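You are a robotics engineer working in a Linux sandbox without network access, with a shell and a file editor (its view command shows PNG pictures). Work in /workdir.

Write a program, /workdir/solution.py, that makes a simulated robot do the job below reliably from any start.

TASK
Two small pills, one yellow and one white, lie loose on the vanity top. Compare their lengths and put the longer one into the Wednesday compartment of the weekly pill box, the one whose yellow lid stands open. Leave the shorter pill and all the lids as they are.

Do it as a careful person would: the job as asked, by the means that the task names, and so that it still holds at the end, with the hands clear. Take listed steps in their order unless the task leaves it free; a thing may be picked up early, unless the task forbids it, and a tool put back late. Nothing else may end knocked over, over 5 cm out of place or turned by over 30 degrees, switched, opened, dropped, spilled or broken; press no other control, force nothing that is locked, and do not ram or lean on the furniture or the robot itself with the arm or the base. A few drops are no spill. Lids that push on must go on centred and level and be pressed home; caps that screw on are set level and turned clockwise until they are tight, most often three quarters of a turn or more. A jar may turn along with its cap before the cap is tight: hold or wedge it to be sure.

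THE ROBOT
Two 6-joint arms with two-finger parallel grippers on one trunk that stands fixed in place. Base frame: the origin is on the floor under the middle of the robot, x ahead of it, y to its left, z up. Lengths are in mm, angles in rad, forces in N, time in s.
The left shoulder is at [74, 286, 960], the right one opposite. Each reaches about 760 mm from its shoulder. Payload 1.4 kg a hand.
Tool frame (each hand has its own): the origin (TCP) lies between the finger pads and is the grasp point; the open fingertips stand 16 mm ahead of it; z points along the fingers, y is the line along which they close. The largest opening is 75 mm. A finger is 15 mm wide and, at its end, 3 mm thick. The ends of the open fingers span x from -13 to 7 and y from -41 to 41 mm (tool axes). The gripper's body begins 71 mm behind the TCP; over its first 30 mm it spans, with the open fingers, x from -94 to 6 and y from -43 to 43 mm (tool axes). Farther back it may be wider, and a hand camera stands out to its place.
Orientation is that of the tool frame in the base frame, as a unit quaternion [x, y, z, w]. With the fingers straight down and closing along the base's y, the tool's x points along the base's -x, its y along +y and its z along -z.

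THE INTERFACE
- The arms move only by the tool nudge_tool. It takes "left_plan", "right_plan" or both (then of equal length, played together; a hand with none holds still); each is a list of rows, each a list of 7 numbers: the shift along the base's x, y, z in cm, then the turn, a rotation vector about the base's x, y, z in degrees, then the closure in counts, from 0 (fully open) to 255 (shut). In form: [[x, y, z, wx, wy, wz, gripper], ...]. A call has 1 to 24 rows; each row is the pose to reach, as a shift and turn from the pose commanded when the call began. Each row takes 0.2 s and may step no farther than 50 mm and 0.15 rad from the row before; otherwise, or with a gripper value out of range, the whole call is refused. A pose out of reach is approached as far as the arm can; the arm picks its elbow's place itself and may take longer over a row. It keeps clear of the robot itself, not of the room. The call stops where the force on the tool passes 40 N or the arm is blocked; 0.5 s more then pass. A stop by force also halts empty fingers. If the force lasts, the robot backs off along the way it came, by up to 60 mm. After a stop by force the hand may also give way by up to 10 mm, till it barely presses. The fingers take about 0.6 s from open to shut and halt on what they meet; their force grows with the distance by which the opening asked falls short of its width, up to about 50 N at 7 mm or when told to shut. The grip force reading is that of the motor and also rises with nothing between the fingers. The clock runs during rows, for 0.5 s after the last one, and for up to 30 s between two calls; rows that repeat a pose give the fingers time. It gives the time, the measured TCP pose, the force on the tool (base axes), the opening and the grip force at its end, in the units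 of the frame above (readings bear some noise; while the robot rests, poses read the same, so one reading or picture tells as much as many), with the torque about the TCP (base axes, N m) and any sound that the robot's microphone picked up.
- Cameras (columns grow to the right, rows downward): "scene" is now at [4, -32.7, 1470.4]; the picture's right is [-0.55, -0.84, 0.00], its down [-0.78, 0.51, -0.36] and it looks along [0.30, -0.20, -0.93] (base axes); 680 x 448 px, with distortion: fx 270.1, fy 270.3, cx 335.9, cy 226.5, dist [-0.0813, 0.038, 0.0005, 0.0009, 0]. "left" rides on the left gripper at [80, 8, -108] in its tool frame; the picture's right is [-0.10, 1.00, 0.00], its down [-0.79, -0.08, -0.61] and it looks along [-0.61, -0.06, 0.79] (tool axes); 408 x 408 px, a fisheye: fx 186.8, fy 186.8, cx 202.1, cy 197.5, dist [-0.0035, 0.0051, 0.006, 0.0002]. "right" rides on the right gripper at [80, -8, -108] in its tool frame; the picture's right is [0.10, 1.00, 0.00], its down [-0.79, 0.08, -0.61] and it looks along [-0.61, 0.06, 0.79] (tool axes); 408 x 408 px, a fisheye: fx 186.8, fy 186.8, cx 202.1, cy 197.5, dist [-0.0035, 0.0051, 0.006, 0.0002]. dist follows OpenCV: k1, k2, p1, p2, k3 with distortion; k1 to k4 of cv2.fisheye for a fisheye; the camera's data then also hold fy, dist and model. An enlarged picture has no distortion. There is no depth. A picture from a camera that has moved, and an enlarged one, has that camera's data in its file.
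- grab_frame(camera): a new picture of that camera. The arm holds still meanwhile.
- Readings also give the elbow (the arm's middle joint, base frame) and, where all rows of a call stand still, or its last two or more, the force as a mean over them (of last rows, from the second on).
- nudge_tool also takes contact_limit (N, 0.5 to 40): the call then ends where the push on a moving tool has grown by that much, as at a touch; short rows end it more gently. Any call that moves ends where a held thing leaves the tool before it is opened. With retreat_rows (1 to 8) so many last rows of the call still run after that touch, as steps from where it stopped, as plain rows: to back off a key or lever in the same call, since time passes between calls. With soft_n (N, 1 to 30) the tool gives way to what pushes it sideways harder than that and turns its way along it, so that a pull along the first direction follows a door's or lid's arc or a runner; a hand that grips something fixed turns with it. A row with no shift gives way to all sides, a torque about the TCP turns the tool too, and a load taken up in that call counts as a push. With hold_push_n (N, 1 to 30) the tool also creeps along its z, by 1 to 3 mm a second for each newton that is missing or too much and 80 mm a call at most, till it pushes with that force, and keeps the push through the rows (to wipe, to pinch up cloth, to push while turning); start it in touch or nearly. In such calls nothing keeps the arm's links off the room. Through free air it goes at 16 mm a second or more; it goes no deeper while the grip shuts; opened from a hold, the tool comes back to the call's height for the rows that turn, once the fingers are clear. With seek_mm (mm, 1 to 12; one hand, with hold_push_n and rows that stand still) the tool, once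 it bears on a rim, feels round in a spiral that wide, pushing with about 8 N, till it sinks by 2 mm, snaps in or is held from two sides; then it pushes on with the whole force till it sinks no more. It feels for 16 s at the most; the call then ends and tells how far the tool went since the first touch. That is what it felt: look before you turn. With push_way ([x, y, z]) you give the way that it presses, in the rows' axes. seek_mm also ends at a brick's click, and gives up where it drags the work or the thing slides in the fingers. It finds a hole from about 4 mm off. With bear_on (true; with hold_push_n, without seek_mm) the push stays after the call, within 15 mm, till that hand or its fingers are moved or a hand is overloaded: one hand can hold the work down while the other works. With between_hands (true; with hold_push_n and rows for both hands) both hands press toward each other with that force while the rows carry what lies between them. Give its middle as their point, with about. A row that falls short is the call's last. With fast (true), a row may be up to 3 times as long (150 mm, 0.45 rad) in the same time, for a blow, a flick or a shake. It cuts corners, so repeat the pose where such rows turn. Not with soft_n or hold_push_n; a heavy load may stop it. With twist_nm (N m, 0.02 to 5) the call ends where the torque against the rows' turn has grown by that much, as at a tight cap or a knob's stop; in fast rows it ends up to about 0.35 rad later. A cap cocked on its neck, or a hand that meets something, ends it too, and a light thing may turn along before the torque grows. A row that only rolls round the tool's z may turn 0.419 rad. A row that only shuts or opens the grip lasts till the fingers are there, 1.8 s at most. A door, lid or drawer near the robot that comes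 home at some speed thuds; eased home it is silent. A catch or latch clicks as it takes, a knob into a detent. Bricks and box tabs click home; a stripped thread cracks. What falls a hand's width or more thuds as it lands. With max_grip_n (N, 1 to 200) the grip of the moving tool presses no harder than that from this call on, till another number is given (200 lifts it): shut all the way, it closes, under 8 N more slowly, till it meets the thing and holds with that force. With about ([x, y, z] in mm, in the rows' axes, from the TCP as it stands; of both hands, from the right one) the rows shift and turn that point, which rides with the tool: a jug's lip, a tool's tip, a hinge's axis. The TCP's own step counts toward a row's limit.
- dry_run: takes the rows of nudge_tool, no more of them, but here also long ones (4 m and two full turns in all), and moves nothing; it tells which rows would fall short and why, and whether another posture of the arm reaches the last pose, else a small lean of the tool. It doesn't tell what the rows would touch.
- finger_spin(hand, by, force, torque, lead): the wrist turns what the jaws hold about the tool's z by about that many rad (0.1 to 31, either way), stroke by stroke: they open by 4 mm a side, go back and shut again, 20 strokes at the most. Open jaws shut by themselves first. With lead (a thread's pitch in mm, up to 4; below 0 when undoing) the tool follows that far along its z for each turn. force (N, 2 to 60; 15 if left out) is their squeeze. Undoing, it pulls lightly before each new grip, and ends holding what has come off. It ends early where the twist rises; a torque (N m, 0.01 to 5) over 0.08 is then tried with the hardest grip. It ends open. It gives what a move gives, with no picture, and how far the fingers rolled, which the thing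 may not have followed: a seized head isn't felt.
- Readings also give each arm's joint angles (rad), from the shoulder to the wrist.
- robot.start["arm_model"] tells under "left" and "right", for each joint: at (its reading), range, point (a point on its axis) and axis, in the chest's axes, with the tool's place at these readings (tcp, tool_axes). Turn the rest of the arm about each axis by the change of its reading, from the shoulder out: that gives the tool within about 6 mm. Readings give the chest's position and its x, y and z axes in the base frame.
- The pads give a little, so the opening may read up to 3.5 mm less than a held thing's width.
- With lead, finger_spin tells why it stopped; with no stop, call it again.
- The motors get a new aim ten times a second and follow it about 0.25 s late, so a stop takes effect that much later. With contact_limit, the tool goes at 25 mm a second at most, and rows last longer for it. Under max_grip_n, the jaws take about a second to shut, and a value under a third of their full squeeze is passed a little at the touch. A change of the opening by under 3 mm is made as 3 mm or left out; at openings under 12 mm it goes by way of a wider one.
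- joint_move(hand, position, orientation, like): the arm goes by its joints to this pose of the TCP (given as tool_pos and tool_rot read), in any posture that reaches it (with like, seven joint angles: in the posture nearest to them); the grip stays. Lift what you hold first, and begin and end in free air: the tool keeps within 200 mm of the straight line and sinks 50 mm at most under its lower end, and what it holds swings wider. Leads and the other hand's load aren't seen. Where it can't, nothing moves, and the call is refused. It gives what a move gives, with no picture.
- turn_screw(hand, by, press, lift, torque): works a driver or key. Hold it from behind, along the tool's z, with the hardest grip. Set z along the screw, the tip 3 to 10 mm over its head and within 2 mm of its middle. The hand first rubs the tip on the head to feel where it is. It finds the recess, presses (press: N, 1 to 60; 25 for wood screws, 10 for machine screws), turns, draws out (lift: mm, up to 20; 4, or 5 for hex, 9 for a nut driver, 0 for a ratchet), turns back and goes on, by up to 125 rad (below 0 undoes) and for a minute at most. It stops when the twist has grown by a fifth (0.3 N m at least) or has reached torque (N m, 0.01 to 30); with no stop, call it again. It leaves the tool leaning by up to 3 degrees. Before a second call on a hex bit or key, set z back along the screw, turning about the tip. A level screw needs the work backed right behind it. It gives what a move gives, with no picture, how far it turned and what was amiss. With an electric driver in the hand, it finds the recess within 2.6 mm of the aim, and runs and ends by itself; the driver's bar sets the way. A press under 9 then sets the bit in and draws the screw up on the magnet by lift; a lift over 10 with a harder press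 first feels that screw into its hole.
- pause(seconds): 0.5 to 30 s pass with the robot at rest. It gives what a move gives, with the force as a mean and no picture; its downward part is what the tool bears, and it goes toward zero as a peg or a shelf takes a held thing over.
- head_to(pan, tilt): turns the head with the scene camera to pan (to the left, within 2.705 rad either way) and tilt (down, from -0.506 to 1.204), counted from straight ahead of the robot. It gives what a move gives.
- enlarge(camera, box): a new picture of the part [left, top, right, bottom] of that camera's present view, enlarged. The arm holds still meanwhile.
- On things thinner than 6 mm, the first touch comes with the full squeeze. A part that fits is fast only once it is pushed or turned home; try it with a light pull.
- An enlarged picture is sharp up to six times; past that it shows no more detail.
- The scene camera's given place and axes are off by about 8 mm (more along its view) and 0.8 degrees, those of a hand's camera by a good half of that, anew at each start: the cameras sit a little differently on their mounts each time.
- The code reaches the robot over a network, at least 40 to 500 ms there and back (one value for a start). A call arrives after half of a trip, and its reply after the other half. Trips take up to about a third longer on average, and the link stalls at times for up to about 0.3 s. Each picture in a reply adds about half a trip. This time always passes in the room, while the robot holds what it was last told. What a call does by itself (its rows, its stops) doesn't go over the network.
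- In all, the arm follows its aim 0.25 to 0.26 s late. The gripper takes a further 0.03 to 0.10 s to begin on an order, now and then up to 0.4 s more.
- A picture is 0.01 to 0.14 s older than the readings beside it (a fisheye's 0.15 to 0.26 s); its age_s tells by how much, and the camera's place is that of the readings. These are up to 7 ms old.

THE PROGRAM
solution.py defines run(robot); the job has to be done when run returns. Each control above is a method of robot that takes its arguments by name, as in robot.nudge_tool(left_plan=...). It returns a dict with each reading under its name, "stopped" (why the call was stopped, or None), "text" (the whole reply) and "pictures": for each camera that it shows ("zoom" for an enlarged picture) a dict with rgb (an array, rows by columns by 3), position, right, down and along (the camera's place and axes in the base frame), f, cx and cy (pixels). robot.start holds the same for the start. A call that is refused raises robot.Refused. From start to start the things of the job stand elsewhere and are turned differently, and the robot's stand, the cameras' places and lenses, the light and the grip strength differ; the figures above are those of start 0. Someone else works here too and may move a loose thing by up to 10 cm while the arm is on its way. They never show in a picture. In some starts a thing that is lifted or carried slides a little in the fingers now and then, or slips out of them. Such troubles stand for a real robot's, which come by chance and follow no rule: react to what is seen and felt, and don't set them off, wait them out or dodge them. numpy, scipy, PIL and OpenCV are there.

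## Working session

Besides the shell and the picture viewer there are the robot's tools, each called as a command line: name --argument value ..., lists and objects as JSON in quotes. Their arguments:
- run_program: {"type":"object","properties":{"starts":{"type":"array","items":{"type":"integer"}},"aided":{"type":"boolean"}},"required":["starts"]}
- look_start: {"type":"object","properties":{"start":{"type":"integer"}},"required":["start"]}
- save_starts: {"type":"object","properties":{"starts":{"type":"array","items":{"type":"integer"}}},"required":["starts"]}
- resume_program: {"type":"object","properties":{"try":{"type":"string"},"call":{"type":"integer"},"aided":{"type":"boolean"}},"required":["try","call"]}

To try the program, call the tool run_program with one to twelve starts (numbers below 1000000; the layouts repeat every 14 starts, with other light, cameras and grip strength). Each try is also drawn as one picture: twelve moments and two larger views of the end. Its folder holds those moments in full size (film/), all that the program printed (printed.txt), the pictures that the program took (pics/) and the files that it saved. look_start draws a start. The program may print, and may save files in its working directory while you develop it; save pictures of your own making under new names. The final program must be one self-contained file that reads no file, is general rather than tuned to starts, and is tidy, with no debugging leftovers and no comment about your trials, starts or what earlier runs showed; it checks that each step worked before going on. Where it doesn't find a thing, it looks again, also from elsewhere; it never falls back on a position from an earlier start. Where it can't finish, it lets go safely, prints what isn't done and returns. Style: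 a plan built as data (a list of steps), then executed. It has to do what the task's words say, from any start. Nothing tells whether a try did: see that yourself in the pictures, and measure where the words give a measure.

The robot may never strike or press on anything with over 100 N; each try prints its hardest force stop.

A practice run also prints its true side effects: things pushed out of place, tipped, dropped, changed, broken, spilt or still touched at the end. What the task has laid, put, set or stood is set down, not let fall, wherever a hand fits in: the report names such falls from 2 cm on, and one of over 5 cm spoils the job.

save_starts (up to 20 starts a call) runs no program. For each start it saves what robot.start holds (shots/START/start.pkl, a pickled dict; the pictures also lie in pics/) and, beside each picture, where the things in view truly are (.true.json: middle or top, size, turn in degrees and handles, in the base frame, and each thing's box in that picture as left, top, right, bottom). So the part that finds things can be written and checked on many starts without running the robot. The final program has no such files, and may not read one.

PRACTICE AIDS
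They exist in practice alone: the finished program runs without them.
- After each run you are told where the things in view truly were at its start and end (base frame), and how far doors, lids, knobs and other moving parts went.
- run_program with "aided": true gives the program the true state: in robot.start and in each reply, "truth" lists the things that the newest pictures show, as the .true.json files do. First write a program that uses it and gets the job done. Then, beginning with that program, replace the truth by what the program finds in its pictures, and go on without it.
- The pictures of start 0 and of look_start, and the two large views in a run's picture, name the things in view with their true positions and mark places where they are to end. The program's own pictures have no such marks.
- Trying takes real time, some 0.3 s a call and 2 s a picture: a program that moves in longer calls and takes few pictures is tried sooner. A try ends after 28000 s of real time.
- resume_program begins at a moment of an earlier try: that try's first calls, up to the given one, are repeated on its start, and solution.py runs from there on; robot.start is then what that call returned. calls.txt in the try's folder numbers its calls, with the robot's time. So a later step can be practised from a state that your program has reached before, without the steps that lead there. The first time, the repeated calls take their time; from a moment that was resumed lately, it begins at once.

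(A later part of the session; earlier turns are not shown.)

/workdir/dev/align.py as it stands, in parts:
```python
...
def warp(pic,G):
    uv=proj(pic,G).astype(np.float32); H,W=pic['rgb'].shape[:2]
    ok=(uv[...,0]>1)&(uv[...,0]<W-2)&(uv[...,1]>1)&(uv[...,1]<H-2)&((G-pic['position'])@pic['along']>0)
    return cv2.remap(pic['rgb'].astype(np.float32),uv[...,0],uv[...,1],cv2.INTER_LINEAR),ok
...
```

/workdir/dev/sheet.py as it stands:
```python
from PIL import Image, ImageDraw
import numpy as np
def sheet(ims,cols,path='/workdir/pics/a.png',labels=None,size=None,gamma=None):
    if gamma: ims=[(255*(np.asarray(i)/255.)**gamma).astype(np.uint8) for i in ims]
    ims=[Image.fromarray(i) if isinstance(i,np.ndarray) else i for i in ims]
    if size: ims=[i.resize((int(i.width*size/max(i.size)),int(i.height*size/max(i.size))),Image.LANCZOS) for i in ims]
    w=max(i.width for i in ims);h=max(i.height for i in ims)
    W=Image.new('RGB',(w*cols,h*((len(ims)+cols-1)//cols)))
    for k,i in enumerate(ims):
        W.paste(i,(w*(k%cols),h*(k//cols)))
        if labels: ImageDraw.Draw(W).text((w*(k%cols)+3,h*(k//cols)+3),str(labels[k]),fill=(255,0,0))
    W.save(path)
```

View /workdir/pics/a.png

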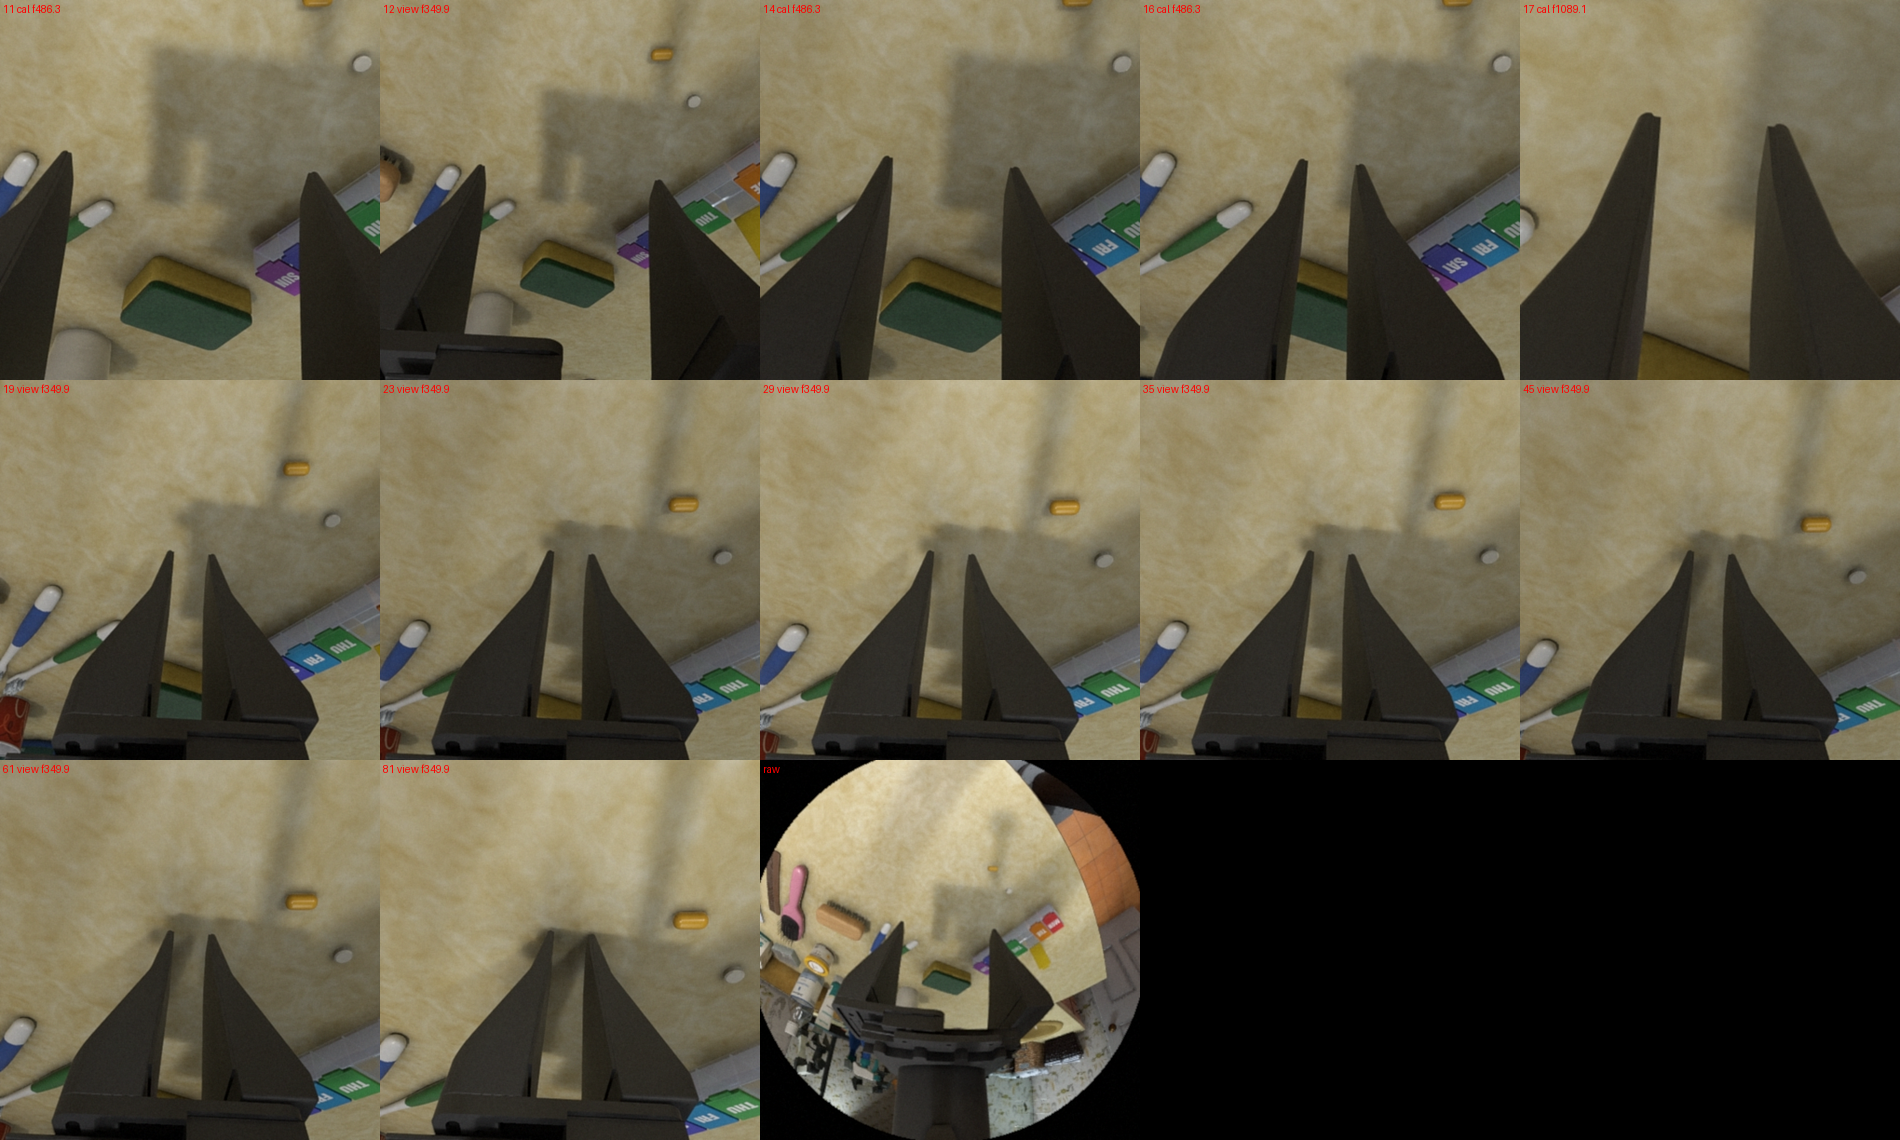

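```bash
mkdir -p /workdir/src; cd /workdir; cat > src/1_head.py <<'E'
"""Put the longer of two pills into the open Wednesday well of a weekly pill box.

The head camera draws a chart of the counter with the box and the pills on it. The arm's own
readings are too coarse for a pill, so the hand finds its true pose on that chart by matching the
counter's marbling in its own camera. Lengths are in mm; poses are 4 x 4 matrices.
"""
import itertools
from dataclasses import dataclass, replace

import cv2
import numpy as np
from scipy.optimize import least_squares, minimize
from scipy.spatial.transform import Rotation

# The counter, and the part of it that is charted.
COUNTER = 800.0
CHART_LOW, CHART_HIGH = np.array([220.0, -440.0]), np.array([780.0, 440.0])
PIXEL = 0.5

# The pill box in its own frame: the origin is on the counter under the middle of the open well,
# x runs from Monday to Sunday and y toward the hinges.
DAY_PITCH = 26.0
LID_HUES = {-2: 358, -1: 29, 1: 130, 2: 198, 3: 243, 4: 285}  # shut lids, by place in the row
LID_HALF_WIDTH, LID_FRONT, LID_BACK = 12.3, -21.0, 21.0
LID_MIDDLE, LID_TOP, RIM, WELL_FLOOR = 24.0, 25.0, 22.0, 2.0
WELL_HALF = np.array([12.0, 19.5])
BOX_LOW, BOX_HIGH = np.array([-67.0, -25.0]), np.array([119.0, 23.0])
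OPEN_LID_HINGE, OPEN_LID_EDGE = np.array([20.0, 23.0]), np.array([43.5, 64.0])  # (y, z)

PILL_MIDDLE = 3.0  # over what it lies on


class Setback(Exception):
    """A step did not work out; the job has to be taken up again."""


# ---------------------------------------------------------------- geometry

def pose(position, rotation=np.eye(3)):
    position = np.asarray(position, float)
    result = np.zeros(np.broadcast_shapes(position.shape[:-1], rotation.shape[:-2]) + (4, 4))
    result[..., :3, :3], result[..., :3, 3], result[..., 3, 3] = rotation, position, 1
    return result


def flat_pose(x, y, yaw):
    return pose([x, y, COUNTER], Rotation.from_euler("z", yaw).as_matrix())


def from_frame(frame, points):
    return points @ frame[..., :3, :3].swapaxes(-1, -2) + frame[..., None, :3, 3]


def into_frame(frame, points):
    return (points - frame[..., None, :3, 3]) @ frame[..., :3, :3]


def turn_between(start, end):
    """The rotation vector, in base axes, that turns one pose into another."""
    return Rotation.from_matrix(end[..., :3, :3] @ start[..., :3, :3].swapaxes(-1, -2)).as_rotvec()


def norm(vectors):
    return np.linalg.norm(vectors, axis=-1)


def combinations(*values):
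    """Every combination of the values, one per row."""
    return np.stack(np.meshgrid(*values, indexing="ij"), -1).reshape(-1, len(values)).astype(float)


E
cat > src/2_vision.py <<'E'
# ---------------------------------------------------------------- pictures

@dataclass
class View:
    """A picture with its pinhole camera."""
    rgb: np.ndarray
    camera: np.ndarray
    focal: float
    centre: np.ndarray

    @classmethod
    def of(cls, picture):
        axes = np.array([picture["right"], picture["down"], picture["along"]]).T
        camera = pose(picture["position"], Rotation.from_matrix(axes).as_matrix())
        return cls(picture["rgb"], camera, picture["f"], np.array([picture["cx"], picture["cy"]]))

    @property
    def eye(self):
        return self.camera[:3, 3]

    def moved(self, motion):
        return replace(self, camera=motion @ self.camera)

    def project(self, points):
        local = into_frame(self.camera, points)
        return self.centre + self.focal * local[..., :2] / np.maximum(local[..., 2:], 1e-3)

    def cast(self, points, height):
        """Where the lines of sight through the points meet a level plane."""
        rays = points - self.eye
        return self.eye + rays * (height - self.eye[2]) / rays[..., 2:]


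class TopView:
    """Pictures redrawn as seen from straight above a level plane; rows run along x, columns along y."""

    def __init__(self, views, low, high, height):
        self.low, self.height = np.round(low), height
        self.eye = views[0].eye
        shape = tuple(np.round((high - low) / PIXEL).astype(int))
        self.points = self.place(np.dstack(np.indices(shape)))
        total, weight = np.zeros(shape + (3,), np.float32), np.zeros(shape, np.float32)
        for view in views:
            pixels = view.project(self.points).astype(np.float32)
            inset = np.minimum(pixels, np.float32(view.rgb.shape[1::-1]) - 1 - pixels).min(-1)
            share = np.maximum(inset - 1, 0) * (norm(self.points - view.eye) < 3 * (view.eye[2] - height))
            total += cv2.remap(view.rgb, pixels, None, cv2.INTER_LINEAR) * share[..., None]
            weight += share
        self.seen = weight > 0
        self.rgb = total / np.maximum(weight, 1e-6)[..., None]

    @classmethod
    def below(cls, view, height):
        """The part of the plane that a hand's camera sees well."""
        reach = min(view.eye[2] - height + 20, 220)
        middle = view.eye[:2] + reach * view.camera[:2, 2]
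        return cls([view], middle - reach, middle + reach, height)

    def place(self, cells):
        flat = self.low + PIXEL * np.asarray(cells)
        return np.concatenate([flat, np.full(flat.shape[:-1] + (1,), self.height)], -1)

    def cells(self, points):
        return (points[..., :2] - self.low) / PIXEL

    def sample(self, image, points):
        cells = self.cells(points).astype(np.float32)[None, :, ::-1].copy()
        return cv2.remap(image, cells, None, cv2.INTER_LINEAR)[0]


def blur(image, mm):
    return cv2.GaussianBlur(image, (0, 0), mm / PIXEL)


def disc(mm):
    size = 2 * round(mm / PIXEL) + 1
    return cv2.getStructuringElement(cv2.MORPH_ELLIPSE, (size, size))


def grown(mask, mm):
    return cv2.dilate(mask.astype(np.uint8), disc(mm)) > 0


def tints(rgb):
    """Brightness, warmth (red over blue) and redness (red over green), all as logarithms."""
    light = np.log(rgb.astype(np.float32) + 4)
    return light.mean(-1), light[..., 0] - light[..., 2], light[..., 0] - light[..., 1]


def bare_counter(top):
    """Where the top view has the counter's colour: the commonest one that is not dark."""
    bright, warm, red = tints(top.rgb)
    lit = top.seen & (bright > np.percentile(bright[top.seen], 80) - 0.9)
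    counts, warms, reds = np.histogram2d(warm[lit], red[lit], 40, [[0, 1], [-0.2, 0.3]])
    row, column = np.unravel_index(cv2.GaussianBlur(counts, (0, 0), 2).argmax(), counts.shape)
    return lit & (abs(warm - warms[row]) < 0.3) & (abs(red - reds[column]) < 0.12)


# ---------------------------------------------------------------- the hand's place on the chart

def marbling(top):
    """The counter's pattern, freed from light and shadow, and where it can be seen."""
    mask = (~grown(~bare_counter(top), 1.5)).astype(np.float32)
    warm = tints(top.rgb)[1]

    def mean(image, mm):
        return blur(image * mask, mm) / (blur(mask, mm) + 1e-4)

    pattern = (mean(warm, 0.75) - mean(warm, 3.5)) * mask
    return pattern / np.sqrt(mean(pattern ** 2, 5) + 1e-6), mask


def peak(scores):
    """The best cell of a score map, to a fraction of a cell; None if it lies on the border."""
    row, column = np.unravel_index(scores.argmax(), scores.shape)
    if not (0 < row < scores.shape[0] - 1 and 0 < column < scores.shape[1] - 1):
        return None
    before, best, after = np.array([scores[row - 1:row + 2, column], scores[row, column - 1:column + 2]]).T
    return np.array([row, column]) + 0.5 * (before - after) / (before - 2 * best + after - 1e-9)


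class Chart:
    """The counter as the head camera sees it."""
    PATCH = 28  # half the side of a matched patch, in cells

    def __init__(self, views):
        self.views = views
        self.top = TopView(views, CHART_LOW, CHART_HIGH, COUNTER)
        self.pattern = marbling(self.top)[0]

    def matches(self, view, reach):
        """Pairs of points: where the view puts a patch of marbling, and where the chart has it."""
        top = TopView.below(view, COUNTER)
        pattern, mask = marbling(top)
        half, pairs = self.PATCH, []
        spread, stride = half + round(reach / PIXEL), max(20, len(mask) // 20)
        for cell in combinations(*(range(half, size - half, stride) for size in mask.shape)).astype(int):
            patch = tuple(slice(middle - half, middle + half + 1) for middle in cell)
            charted = np.round(self.top.cells(top.place(cell))).astype(int)
            low, high = np.maximum(charted - spread, 0), np.clip(charted + spread + 1, 0, self.pattern.shape)
            if mask[patch].mean() < 0.8 or (high - low).min() < 2 * half + 3:
                continue
            window = self.pattern[low[0]:high[0], low[1]:high[1]]
            scores = cv2.matchTemplate(window, pattern[patch], cv2.TM_CCOEFF_NORMED)
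            best = peak(scores)
            if best is not None and scores.max() > 0.45:
                pairs.append([top.place(cell), self.top.place(low + half + best)])
        return np.array(pairs).reshape(-1, 2, 3).swapaxes(0, 1)

    def locate(self, view, doubt):
        """The view with its camera where it truly is on the chart, or None."""
        for reach in (doubt, 5, 2.5):
            seen, charted = self.matches(view, reach)
            if len(seen) < 10:
                return None
            flat = [points[:, :2].astype(np.float32) for points in (seen, charted)]
            agree = cv2.estimateAffine2D(*flat, ransacReprojThreshold=min(reach / 2, 4))[1].ravel() > 0
            if agree.sum() < 10:
                return None

            def motion(change):
                return pose(view.eye + change[:3], Rotation.from_rotvec(change[3:] / 100).as_matrix()) @ pose(-view.eye)

            def misfit(change):
                moved = motion(change)
                landed = view.moved(moved).cast(from_frame(moved, seen[agree]), COUNTER)
                return np.r_[(landed - charted[agree])[:, :2].ravel(), 0.02 * change]

            fit = least_squares(misfit, np.zeros(6), loss="soft_l1", f_scale=0.3)
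            view = view.moved(motion(fit.x))
        return view if np.median(abs(fit.fun)) < 0.4 else None


# ---------------------------------------------------------------- the pill box

def lid_colours(top):
    """For each shut lid, how well every cell has its colour (0 to 1)."""
    hue, saturation, value = cv2.split(cv2.cvtColor(top.rgb / 255, cv2.COLOR_RGB2HSV))
    colours = {}
    for day, wanted in LID_HUES.items():
        width, pale = (16, 0.45) if day == -1 else (28, 0.22)
        apart = abs((hue - wanted + 180) % 360 - 180)
        colours[day] = np.clip(2 - 2 * apart / width, 0, 1) * np.clip((saturation - pale) / 0.2, 0, 1) * (value > 0.15)
    return colours


def lid_outline():
    """Points on the edges of a lid, away from its letters and its tab, with their outward normals."""
    sides = [(x * LID_HALF_WIDTH, y, 0, x, 0, 0) for x in (-1, 1) for y in (-18, -15, -12, 12, 15, 18)]
    back = [(x, LID_BACK, 0, 0, 1, 0) for x in (-10, -6, -2, 2, 6, 10)]
    front = [(x, LID_FRONT, 0, 0, -1, 0) for x in (-10.5, -10, -9.5, 9.5, 10, 10.5)]
    outline = np.array(sides + back + front, float)
    return outline[:, :3], outline[:, 3:]


def guess_box(top, colours):
    """The place and turn at which the row of lid colours fits best, roughly."""
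    step = 4
    coarse = {day: blur(image, 5)[::step, ::step] for day, image in colours.items()}
    best = (-1, None)
    for yaw in np.radians(np.arange(0, 360, 4)):
        stride = DAY_PITCH / PIXEL / step * np.array([np.sin(yaw), np.cos(yaw)])
        total = sum(cv2.warpAffine(image, np.c_[np.eye(2), -day * stride], image.shape[::-1])
                    for day, image in coarse.items())
        if total.max() > best[0]:
            cell = np.array(np.unravel_index(total.argmax(), total.shape))
            best = (total.max(), [*top.place(step * cell)[:2], yaw])
    return best[1]


def find_box(top, near=None):
    """The box's pose and how large it appears (1 is true size) in a top view at lid height, or None."""
    colours = lid_colours(top)
    points, normals = lid_outline()

    def contrast(fit, images, width):
        frame, steps = flat_pose(*fit[:2], fit[2] / 50), []
        for day, image in images.items():
            edge = (points + [day * DAY_PITCH, 0, 0]) * (1 + fit[3] / 50)
            inner, outer = (top.sample(image, from_frame(frame, edge + side * width * normals)) for side in (-1, 1))
            steps.append(inner - outer)
        return np.array(steps)

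    for known in ([] if near is None else [near]) + [None]:
        x, y, yaw = guess_box(top, colours) if known is None else (*known[:2, 3], np.arctan2(known[1, 0], known[0, 0]))
        fit = np.array([x, y, 50 * yaw, 0])
        for width in (3, 1.2):
            images = {day: blur(image, width * 0.7) for day, image in colours.items()}
            simplex = fit + np.r_[np.zeros((1, 4)), width / 2 * np.eye(4)]
            fit = minimize(lambda fit: 0.05 * fit[3] ** 2 - contrast(fit, images, width).sum(), fit, method="Nelder-Mead",
                           options={"initial_simplex": simplex, "xatol": 0.02, "fatol": 0.02}).x
        clear = contrast(fit, colours, 1.5) > 0.4
        if (clear.mean(1) > 0.4).sum() >= 2 and clear[:, normals[:, 1] != 0].sum() >= 10 and abs(fit[3]) < 2.5:
            return flat_pose(*fit[:2], fit[2] / 50), 1 + fit[3] / 50
    return None


def open_lid(count=12):
    """Points all over the open lid, in the box's frame."""
    across, along = combinations(np.linspace(-LID_HALF_WIDTH, LID_HALF_WIDTH, 7), np.linspace(0, 1, count)).T
    return np.c_[across, OPEN_LID_HINGE + along[:, None] * (OPEN_LID_EDGE - OPEN_LID_HINGE)]


def hidden_by_box(top, view, box):
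    """The cells of a top view that the box's body, and those that its open lid, covers."""
    body = combinations(*zip(BOX_LOW + [1, 2], BOX_HIGH - 1), (0, LID_TOP))
    masks = []
    for points in (body, open_lid(2)):
        cells = top.cells(view.cast(from_frame(box, points), top.height))[:, ::-1]
        mask = np.zeros(top.seen.shape, np.uint8)
        masks.append(cv2.fillConvexPoly(mask, cv2.convexHull(np.round(cells).astype(np.int32)), 1) > 0)
    return masks


# ---------------------------------------------------------------- the pills

@dataclass
class Pill:
    colour: str
    middle: np.ndarray
    heading: float
    length: float
    width: float


def measure_pill(colour, top, blob):
    """A pill from its outline. Seen at a slant, its height draws the outline out; that is taken off."""
    points = top.points[blob]
    middle = points.mean(0)
    slant = (middle - top.eye)[:2] / (top.eye - middle)[2]
    spread = np.cov(points[:, :2].T) - np.outer(slant, slant) * (0.4 * PILL_MIDDLE) ** 2
    squares, axes = np.linalg.eigh(spread)
    width, length = 3.85 * np.sqrt(np.maximum(squares, 0))
    return Pill(colour, middle, np.arctan2(axes[1, 1], axes[0, 1]), length, width)


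def find_pills(top, view, box):
    """Small yellow or white things that lie by themselves on the counter, the clearest first."""
    surround = cv2.medianBlur(top.rgb.astype(np.uint8), 2 * round(12 / PIXEL) + 1)
    bright, warm, red = (blur(here - around, 0.3) for here, around in zip(tints(top.rgb), tints(surround)))
    boxed = np.logical_or(*hidden_by_box(top, view, box))
    masks = {"yellow": (warm > 0.42) & (bright > -0.6) & (red > 0) & (red < 0.45),
             "white": (warm < -0.15) & (bright - 0.5 * warm > 0.17)}
    masks = {colour: cv2.morphologyEx((mask & top.seen & ~boxed).astype(np.uint8), cv2.MORPH_OPEN, disc(1))
             for colour, mask in masks.items()}
    counter = bare_counter(top)
    coloured = top.seen & ~counter & (tints(top.rgb)[0] > tints(surround)[0] - 0.7)
    found = []
    for colour, mask in masks.items():
        other = masks["white" if colour == "yellow" else "yellow"]
        excused = grown(boxed, 2) | grown(other, 1.5)
        count, labels, stats, _ = cv2.connectedComponentsWithStats(mask)
        for label in range(1, count):
            if not 20 < stats[label, cv2.CC_STAT_AREA] * PIXEL ** 2 < 260:
                continue
            blob = labels == label
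            ring = grown(blob, 7) & ~grown(blob, 2) & ~excused
            pill = measure_pill(colour, top, blob)
            alone = ring.any() and counter[ring].mean() > 0.5 and coloured[ring].mean() < 0.1
            if alone and top.seen[grown(blob, 1.5)].all() and 3.5 < pill.width < 14 and pill.length < 28:
                found.append((abs(warm[blob].mean()) * counter[ring].mean(), pill))
    return [pill for _, pill in sorted(found, key=lambda entry: -entry[0])]


def find_clutter(top, view, box):
    """Points over whatever else stands on the counter; the wider a thing, the taller it is taken to be."""
    things = top.seen & ~bare_counter(top) & ~grown(np.logical_or(*hidden_by_box(top, view, box)), 5)
    things = cv2.morphologyEx(things.astype(np.uint8), cv2.MORPH_OPEN, disc(2))
    count, labels, stats, _ = cv2.connectedComponentsWithStats(things)
    near_edge = grown(~top.seen, 3) & (top.points[..., 0] < top.points[..., 0].mean())
    near_edge[0] = True
    keep = stats[:, cv2.CC_STAT_AREA] * PIXEL ** 2 > 260
    keep[labels[near_edge]] = keep[0] = False
    inset = cv2.distanceTransform(keep[labels].astype(np.uint8), cv2.DIST_L2, 3)[::12, ::12] * PIXEL
    points = top.points[::12, ::12][inset > 0]
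    points[:, 2] += np.minimum(15 + 3 * inset[inset > 0], 60)
    return points


E
cat > dev/t_vis.py <<'E'
import sys,pickle,time,glob; sys.path.insert(0,'dev')
exec(open('src/1_head.py').read()+open('src/2_vision.py').read())
from sheet import sheet
np.set_printoptions(linewidth=200,suppress=True,precision=2)
def show(p): return f"{p.colour} {p.middle[:2]} h{np.degrees(p.heading)%180:.0f} {p.length:.1f}x{p.width:.1f}"
if __name__=='__main__':
  ims=[]
  for run in [f'013_start{s}' for s in range(14,21)]+['009_start2','010_start8']:
    log=pickle.load(open(f'runs/{run}/log.pkl','rb'))
    views=[View.of(r['pictures']['zoom']) for t,r in log if t=='tile']
    t0=time.time()
    top=TopView(views,CHART_LOW,CHART_HIGH,COUNTER+LID_MIDDLE); t1=time.time()
    box,scale=find_box(top); t2=time.time()
    hsv=cv2.cvtColor(top.rgb/255,cv2.COLOR_RGB2HSV)
    hs=[np.median(top.sample(hsv,from_frame(box,combinations([d*26-6,d*26,d*26+6],[-16,16],[0]))),0) for d in LID_HUES]
    top=TopView(views,CHART_LOW,CHART_HIGH,COUNTER+3)
    pills=find_pills(top,views[0],box); t3=time.time()
    cl=find_clutter(top,views[0],box)
    print(run,box[:2,3],round(np.degrees(np.arctan2(box[1,0],box[0,0])),1),round(scale,4),[show(p) for p in pills],len(cl),np.diff([t0,t1,t2,t3,time.time()]))
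    print('    hue',np.array(hs)[:,0].round(),'sat',np.array(hs)[:,1])
    im=top.rgb.astype(np.uint8); im[~bare_counter(top)]//=2
    for c in top.cells(cl): cv2.circle(im,(int(c[1]),int(c[0])),3,(255,0,0),-1)
    ims.append(im[::-1,::-1].copy())
  sheet(ims,3,size=640)
E
python dev/t_vis.py
```

```text
Traceback (most recent call last):
  File "/workdir/dev/t_vis.py", line 13, in <module>
    box,scale=find_box(top); t2=time.time()
    ^^^^^^^^^
TypeError: cannot unpack non-iterable NoneType object
```

View /workdir/pics/a.png

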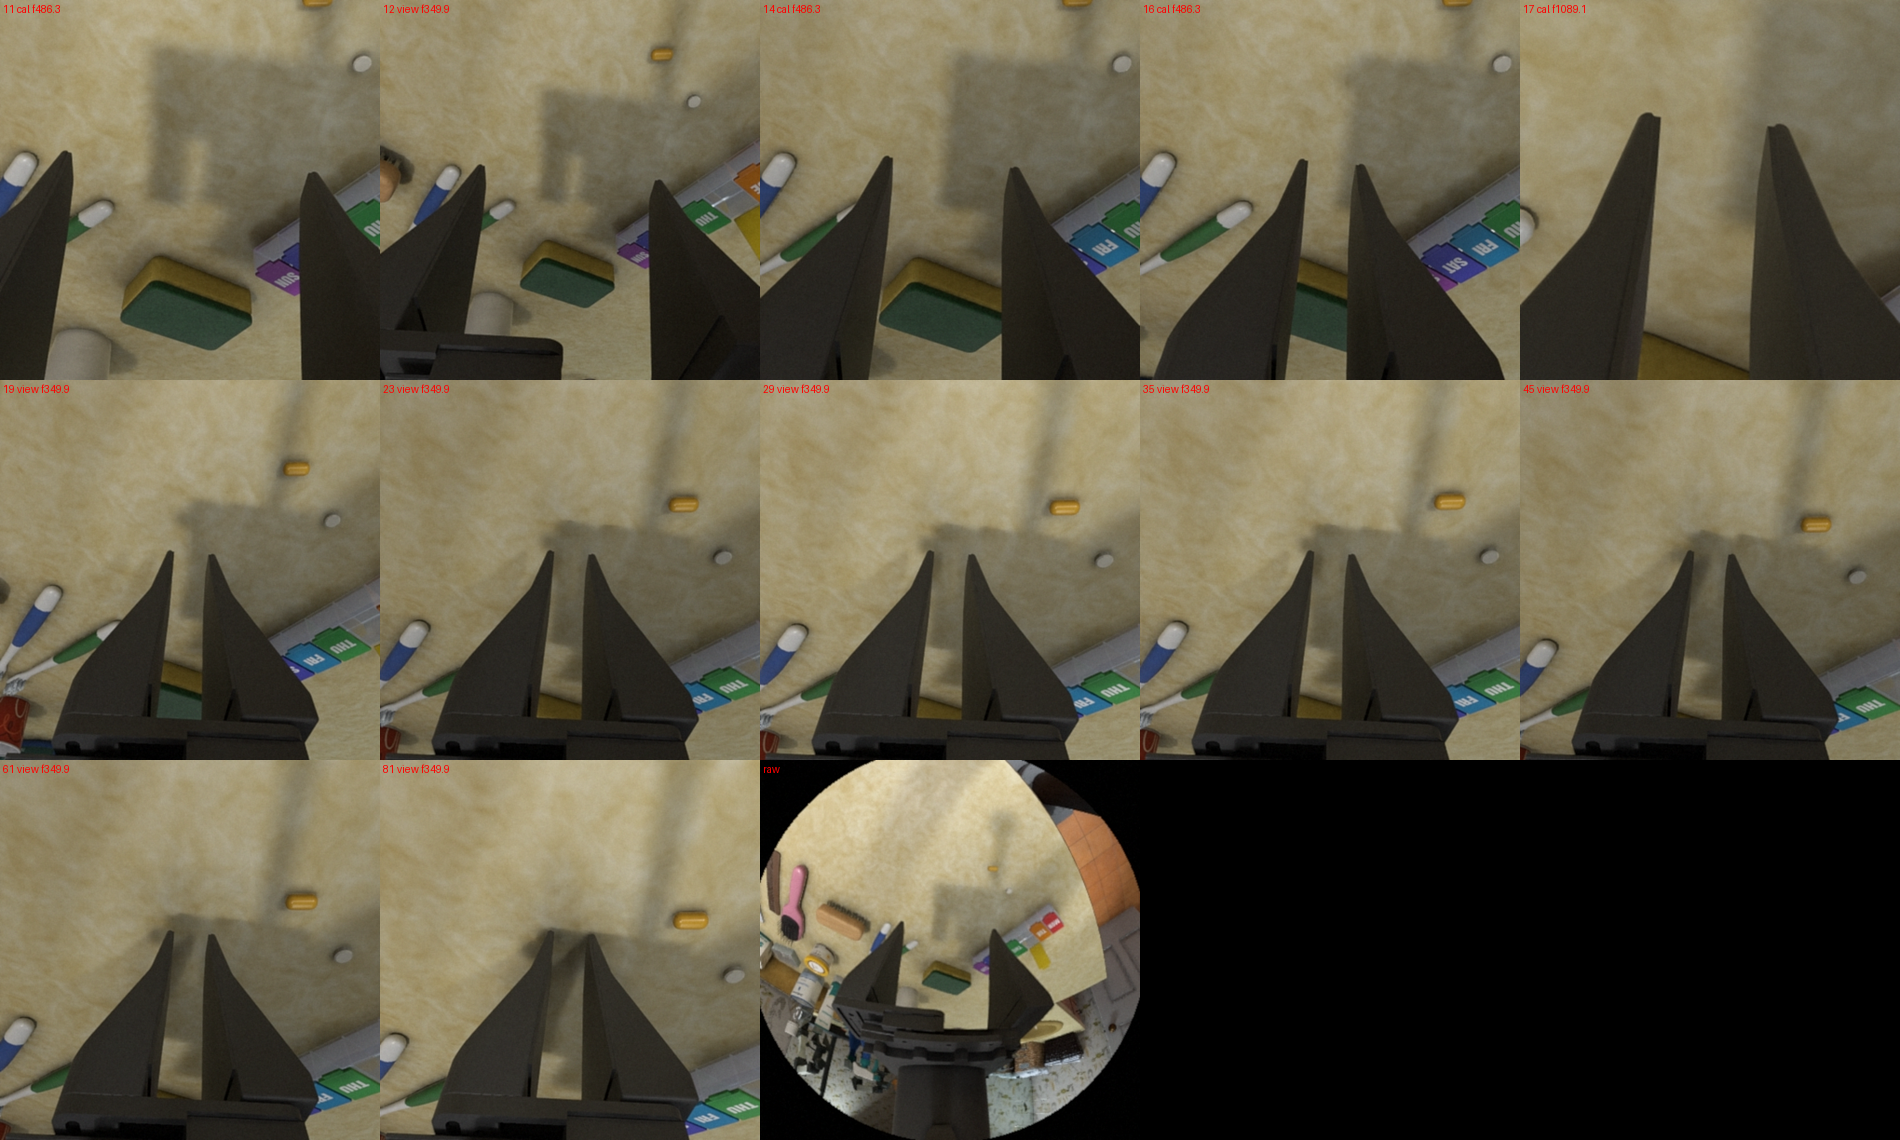

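```bash
cd /workdir; cat > /tmp/a.py <<'E'
import sys; sys.path.insert(0,'dev')
from t_vis import *
ims=[]
for s in (14,16,18,19):
    log=pickle.load(open(f'runs/013_start{s}/log.pkl','rb'))
    views=[View.of(r['pictures']['zoom']) for t,r in log if t=='tile']
    top=TopView(views,CHART_LOW,CHART_HIGH,COUNTER+LID_MIDDLE)
    col=lid_colours(top); g=guess_box(top,col); print(g,np.degrees(g[2]),top.rgb.dtype,find_box(top))
    box=flat_pose(*g)
    P=from_frame(box,combinations(np.arange(-75,130,.25),np.arange(-35,35,.25),[0]))
    c=top.cells(P).astype(np.float32).reshape(820,280,2)[...,::-1].copy()
    rgb=cv2.remap(top.rgb,c,None,cv2.INTER_LINEAR).transpose(1,0,2)
    ims.append(rgb.astype(np.uint8).copy())
    m=cv2.remap(sum(col.values()).astype(np.float32),c,None,cv2.INTER_LINEAR).T
    ims.append(np.dstack([np.clip(m*255,0,255).astype(np.uint8)]*3))
    hsv=cv2.cvtColor(top.rgb/255,cv2.COLOR_RGB2HSV)
    hs=[np.median(top.sample(hsv,from_frame(box,combinations([d*26-6,d*26,d*26+6],[-14,14],[0]))),0) for d in LID_HUES]
    print('    hue',np.array(hs)[:,0].round(),'sat',np.array(hs)[:,1])
sheet(ims,2)
E
python /tmp/a.py
```

```text
[np.float64(458.0), np.float64(-74.0), np.float64(5.515240436302081)] 316.0 float32 None
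    hue [ 38.  35.  72. 192. 249. 321.] sat [0.23 0.38 0.19 0.17 0.29 0.25]
[np.float64(440.0), np.float64(-42.0), np.float64(0.0)] 0.0 float32 (array([[  1.  ,  -0.02,   0.  , 440.38],
       [  0.02,   1.  ,   0.  , -27.67],
       [  0.  ,   0.  ,   1.  , 800.  ],
       [  0.  ,   0.  ,   0.  ,   1.  ]]), np.float64(0.9802665253544637))
    hue [ 26.  47.  83. 117. 140.  47.] sat [0.26 0.3  0.2  0.21 0.23 0.18]
[np.float64(472.0), np.float64(-98.0), np.float64(1.3264502315156905)] 76.0 float32 (array([[  0.21,  -0.98,   0.  , 458.36],
       [  0.98,   0.21,   0.  , -94.87],
       [  0.  ,   0.  ,   1.  , 800.  ],
       [  0.  ,   0.  ,   0.  ,   1.  ]]), np.float64(0.9844438449916975))
    hue [35. 38. 49. 58. 88. 44.] sat [0.33 0.34 0.23 0.34 0.37 0.2 ]
[np.float64(490.0), np.float64(-18.0), np.float64(0.0)] 0.0 float32 (array([[  1.  ,  -0.02,   0.  , 491.12],
       [  0.02,   1.  ,   0.  ,  -4.8 ],
       [  0.  ,   0.  ,   1.  , 800.  ],
       [  0.  ,   0.  ,   0.  ,   1.  ]]), np.float64(0.9953416787911261))
    hue [ 35.  35.  41. 119. 144.  41.] sat [0.33 0.33 0.38 0.35 0.39 0.34]
```

View /workdir/pics/a.png

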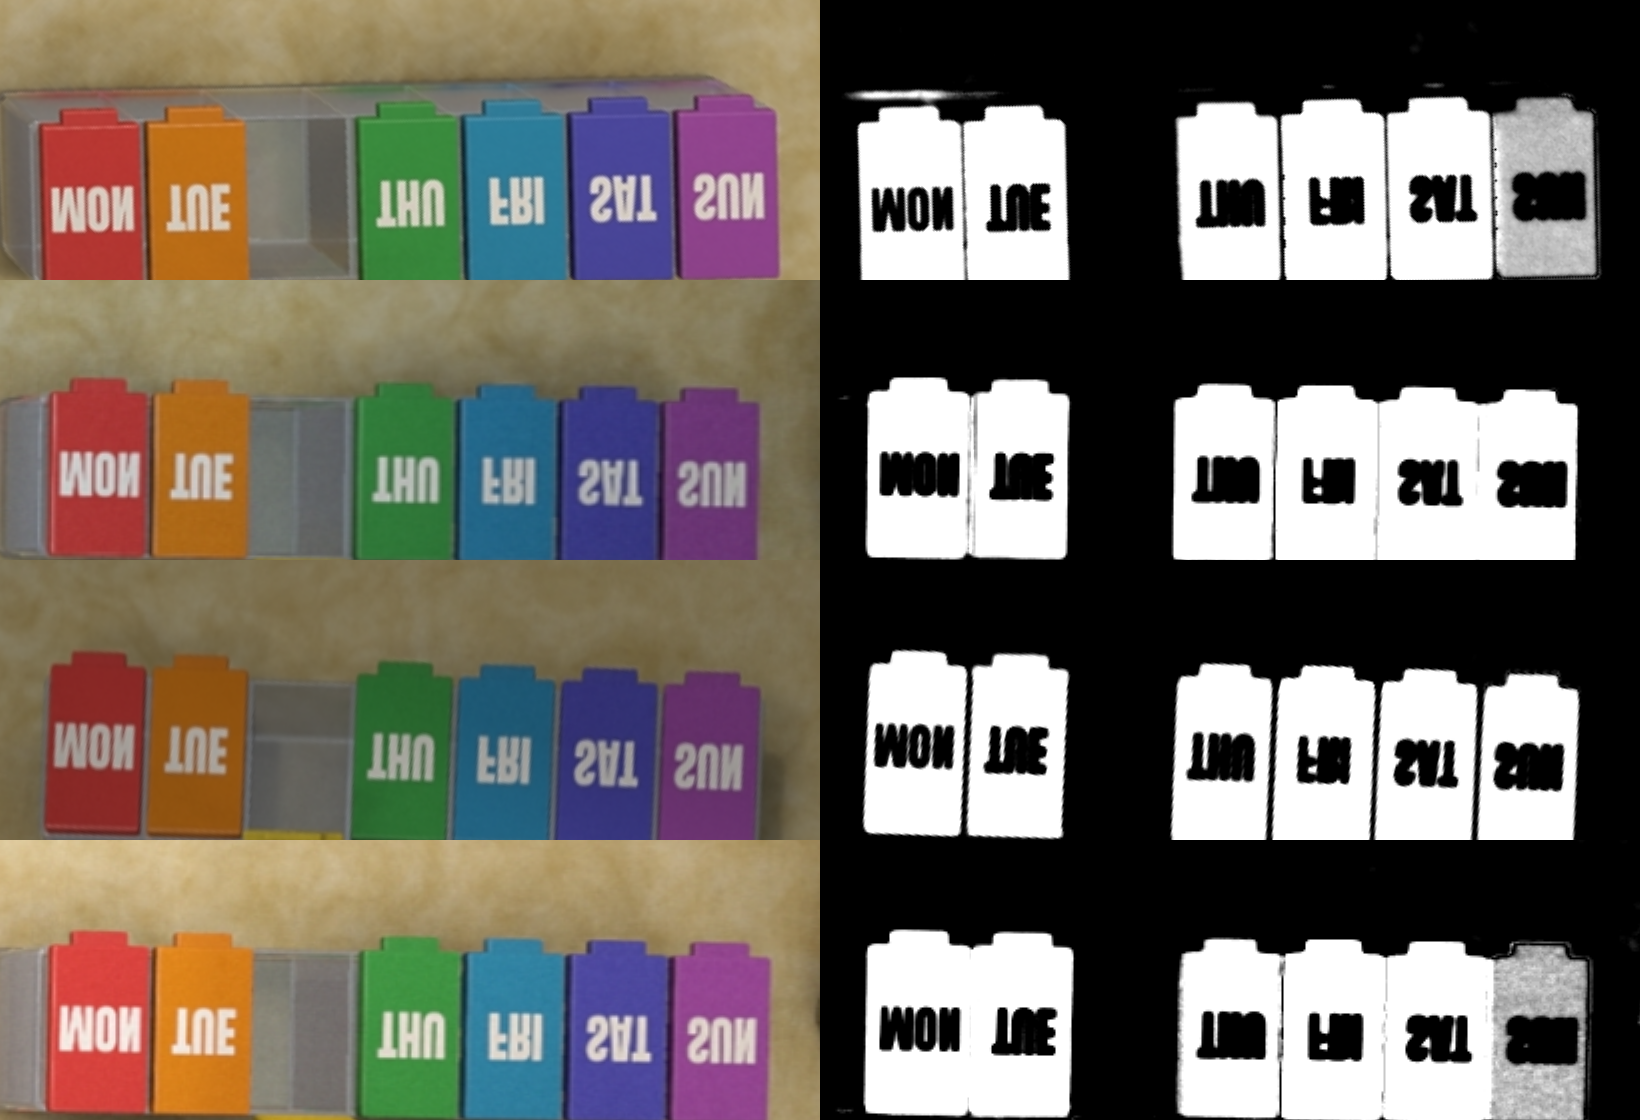

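```bash
cd /workdir; python - <<'E'
s=open('src/2_vision.py').read()
s=s.replace("""    coarse = {day: blur(image, 5)[::step, ::step] for day, image in colours.items()}
""","""    letters = np.ones((round(15 / PIXEL) + 1,) * 2, np.uint8)
    coarse = {day: blur(cv2.morphologyEx(image, cv2.MORPH_CLOSE, letters), 9)[::step, ::step]
              for day, image in colours.items()}
""")
open('src/2_vision.py','w').write(s)
s=open('src/1_head.py').read()
s=s.replace("4: 285}","4: 294}")
open('src/1_head.py','w').write(s)
E
python dev/t_vis.py
```

```text
013_start14 [469.28 -63.16] -45.3 1.0163 ['yellow [ 375.86 -188.34] h11 14.7x6.1', 'white [521.53 -58.7 ] h171 10.2x6.4', 'white [ 660.77 -248.91] h135 13.5x11.8', 'white [ 657.64 -310.21] h157 12.6x11.9', 'white [ 474.1  -202.23] h79 7.8x7.6'] 501 [1.69 1.24 3.2  0.15]
    hue [  2.  32. 123. 196. 243. 303.] sat [0.73 0.89 0.58 0.71 0.54 0.53]
013_start15 [443.36   6.33] 33.4 1.0039 ['yellow [ 422.41 -108.97] h11 14.6x6.1', 'white [ 653.16 -151.91] h4 13.7x11.9', 'white [649.81 -91.98] h158 13.7x12.0', 'white [461.63 -70.86] h66 7.9x7.5'] 625 [1.55 1.26 3.02 0.16]
    hue [  0.  33.  64. 199. 241. 293.] sat [0.69 0.86 0.3  0.73 0.57 0.54]
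013_start16 [440.4  -27.67] 0.9 0.9809 ['yellow [ 771.14 -308.06] h4 7.1x5.0', 'yellow [ 404.27 -154.07] h132 13.3x7.1', 'white [485.73   5.81] h4 10.5x5.8', 'white [ 410.81 -112.09] h6 7.6x7.5'] 776 [1.55 1.15 2.81 0.18]
    hue [  1.  32. 127. 200. 240. 291.] sat [0.69 0.86 0.6  0.75 0.58 0.55]
013_start17 [ 543.1  -160.64] -98.7 1.0192 ['white [ 591.87 -155.94] h159 7.2x5.4', 'white [ 659.34 -162.71] h107 13.0x11.6', 'white [ 655.71 -223.73] h2 13.0x12.1'] 584 [1.6  1.27 3.21 0.17]
    hue [  1.  32. 127. 200. 242. 297.] sat [0.71 0.87 0.6  0.74 0.55 0.51]
013_start18 [458.35 -94.88] 78.0 0.9849 ['yellow [ 746.96 -386.92] h12 6.7x5.8', 'yellow [ 388.69 -186.29] h154 13.3x6.5', 'white [ 571.16 -226.93] h138 13.6x11.9', 'white [ 392.73 -173.68] h91 7.8x7.5'] 577 [1.64 1.25 2.93 0.18]
    hue [  2.  31. 125. 199. 241. 295.] sat [0.72 0.89 0.6  0.74 0.57 0.54]
013_start19 [491.13  -4.79] 1.0 0.996 ['yellow [586.4  -72.25] h18 13.7x5.7', 'yellow [577.91  22.59] h1 27.3x7.4', 'white [503.    32.77] h83 9.3x4.5', 'white [ 650.04 -217.64] h180 13.8x11.7', 'white [ 463.93 -127.8 ] h54 7.8x7.4'] 622 [1.63 1.3  3.03 0.17]
    hue [  2.  32. 122. 197. 243. 303.] sat [0.71 0.88 0.56 0.7  0.55 0.53]
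013_start20 [469.63  -2.09] 72.6 0.9957 ['yellow [ 430.54 -161.42] h158 13.8x7.1', 'white [ 582.12 -210.77] h30 12.8x12.1', 'white [ 394.99 -119.73] h63 8.0x7.5'] 764 [1.61 1.09 2.65 0.17]
    hue [  1.  31. 126. 200. 241. 293.] sat [0.71 0.87 0.59 0.73 0.58 0.55]
009_start2 [457.68 -48.31] -0.4 1.0023 ['yellow [ 418.82 -175.54] h132 13.3x7.2', 'yellow [523.54 -23.48] h174 9.0x4.2', 'white [505.28 -15.89] h9 9.9x5.9', 'white [ 608.26 -183.87] h132 13.4x11.9', 'white [ 602.39 -243.3 ] h174 13.1x12.0', 'white [473.05  -9.5 ] h58 9.5x3.7', 'white [ 426.2  -133.11] h90 7.7x7.5'] 462 [1.09 1.19 2.52 0.16]
    hue [344.  34. 132. 202. 237. 282.] sat [0.67 0.85 0.63 0.78 0.62 0.57]
010_start8 [495.27 -97.42] -98.5 1.022 ['white [541.59 -89.24] h149 10.8x6.4', 'white [ 610.4  -129.04] h146 13.5x11.8', 'white [ 612.55 -190.1 ] h14 12.3x11.9', 'white [562.93 -93.07] h105 5.7x5.0', 'white [ 419.6 -104. ] h31 7.7x7.3'] 505 [0.97 1.16 2.03 0.15]
    hue [359.  34. 133. 201. 238. 283.] sat [0.66 0.84 0.62 0.77 0.6  0.52]
```

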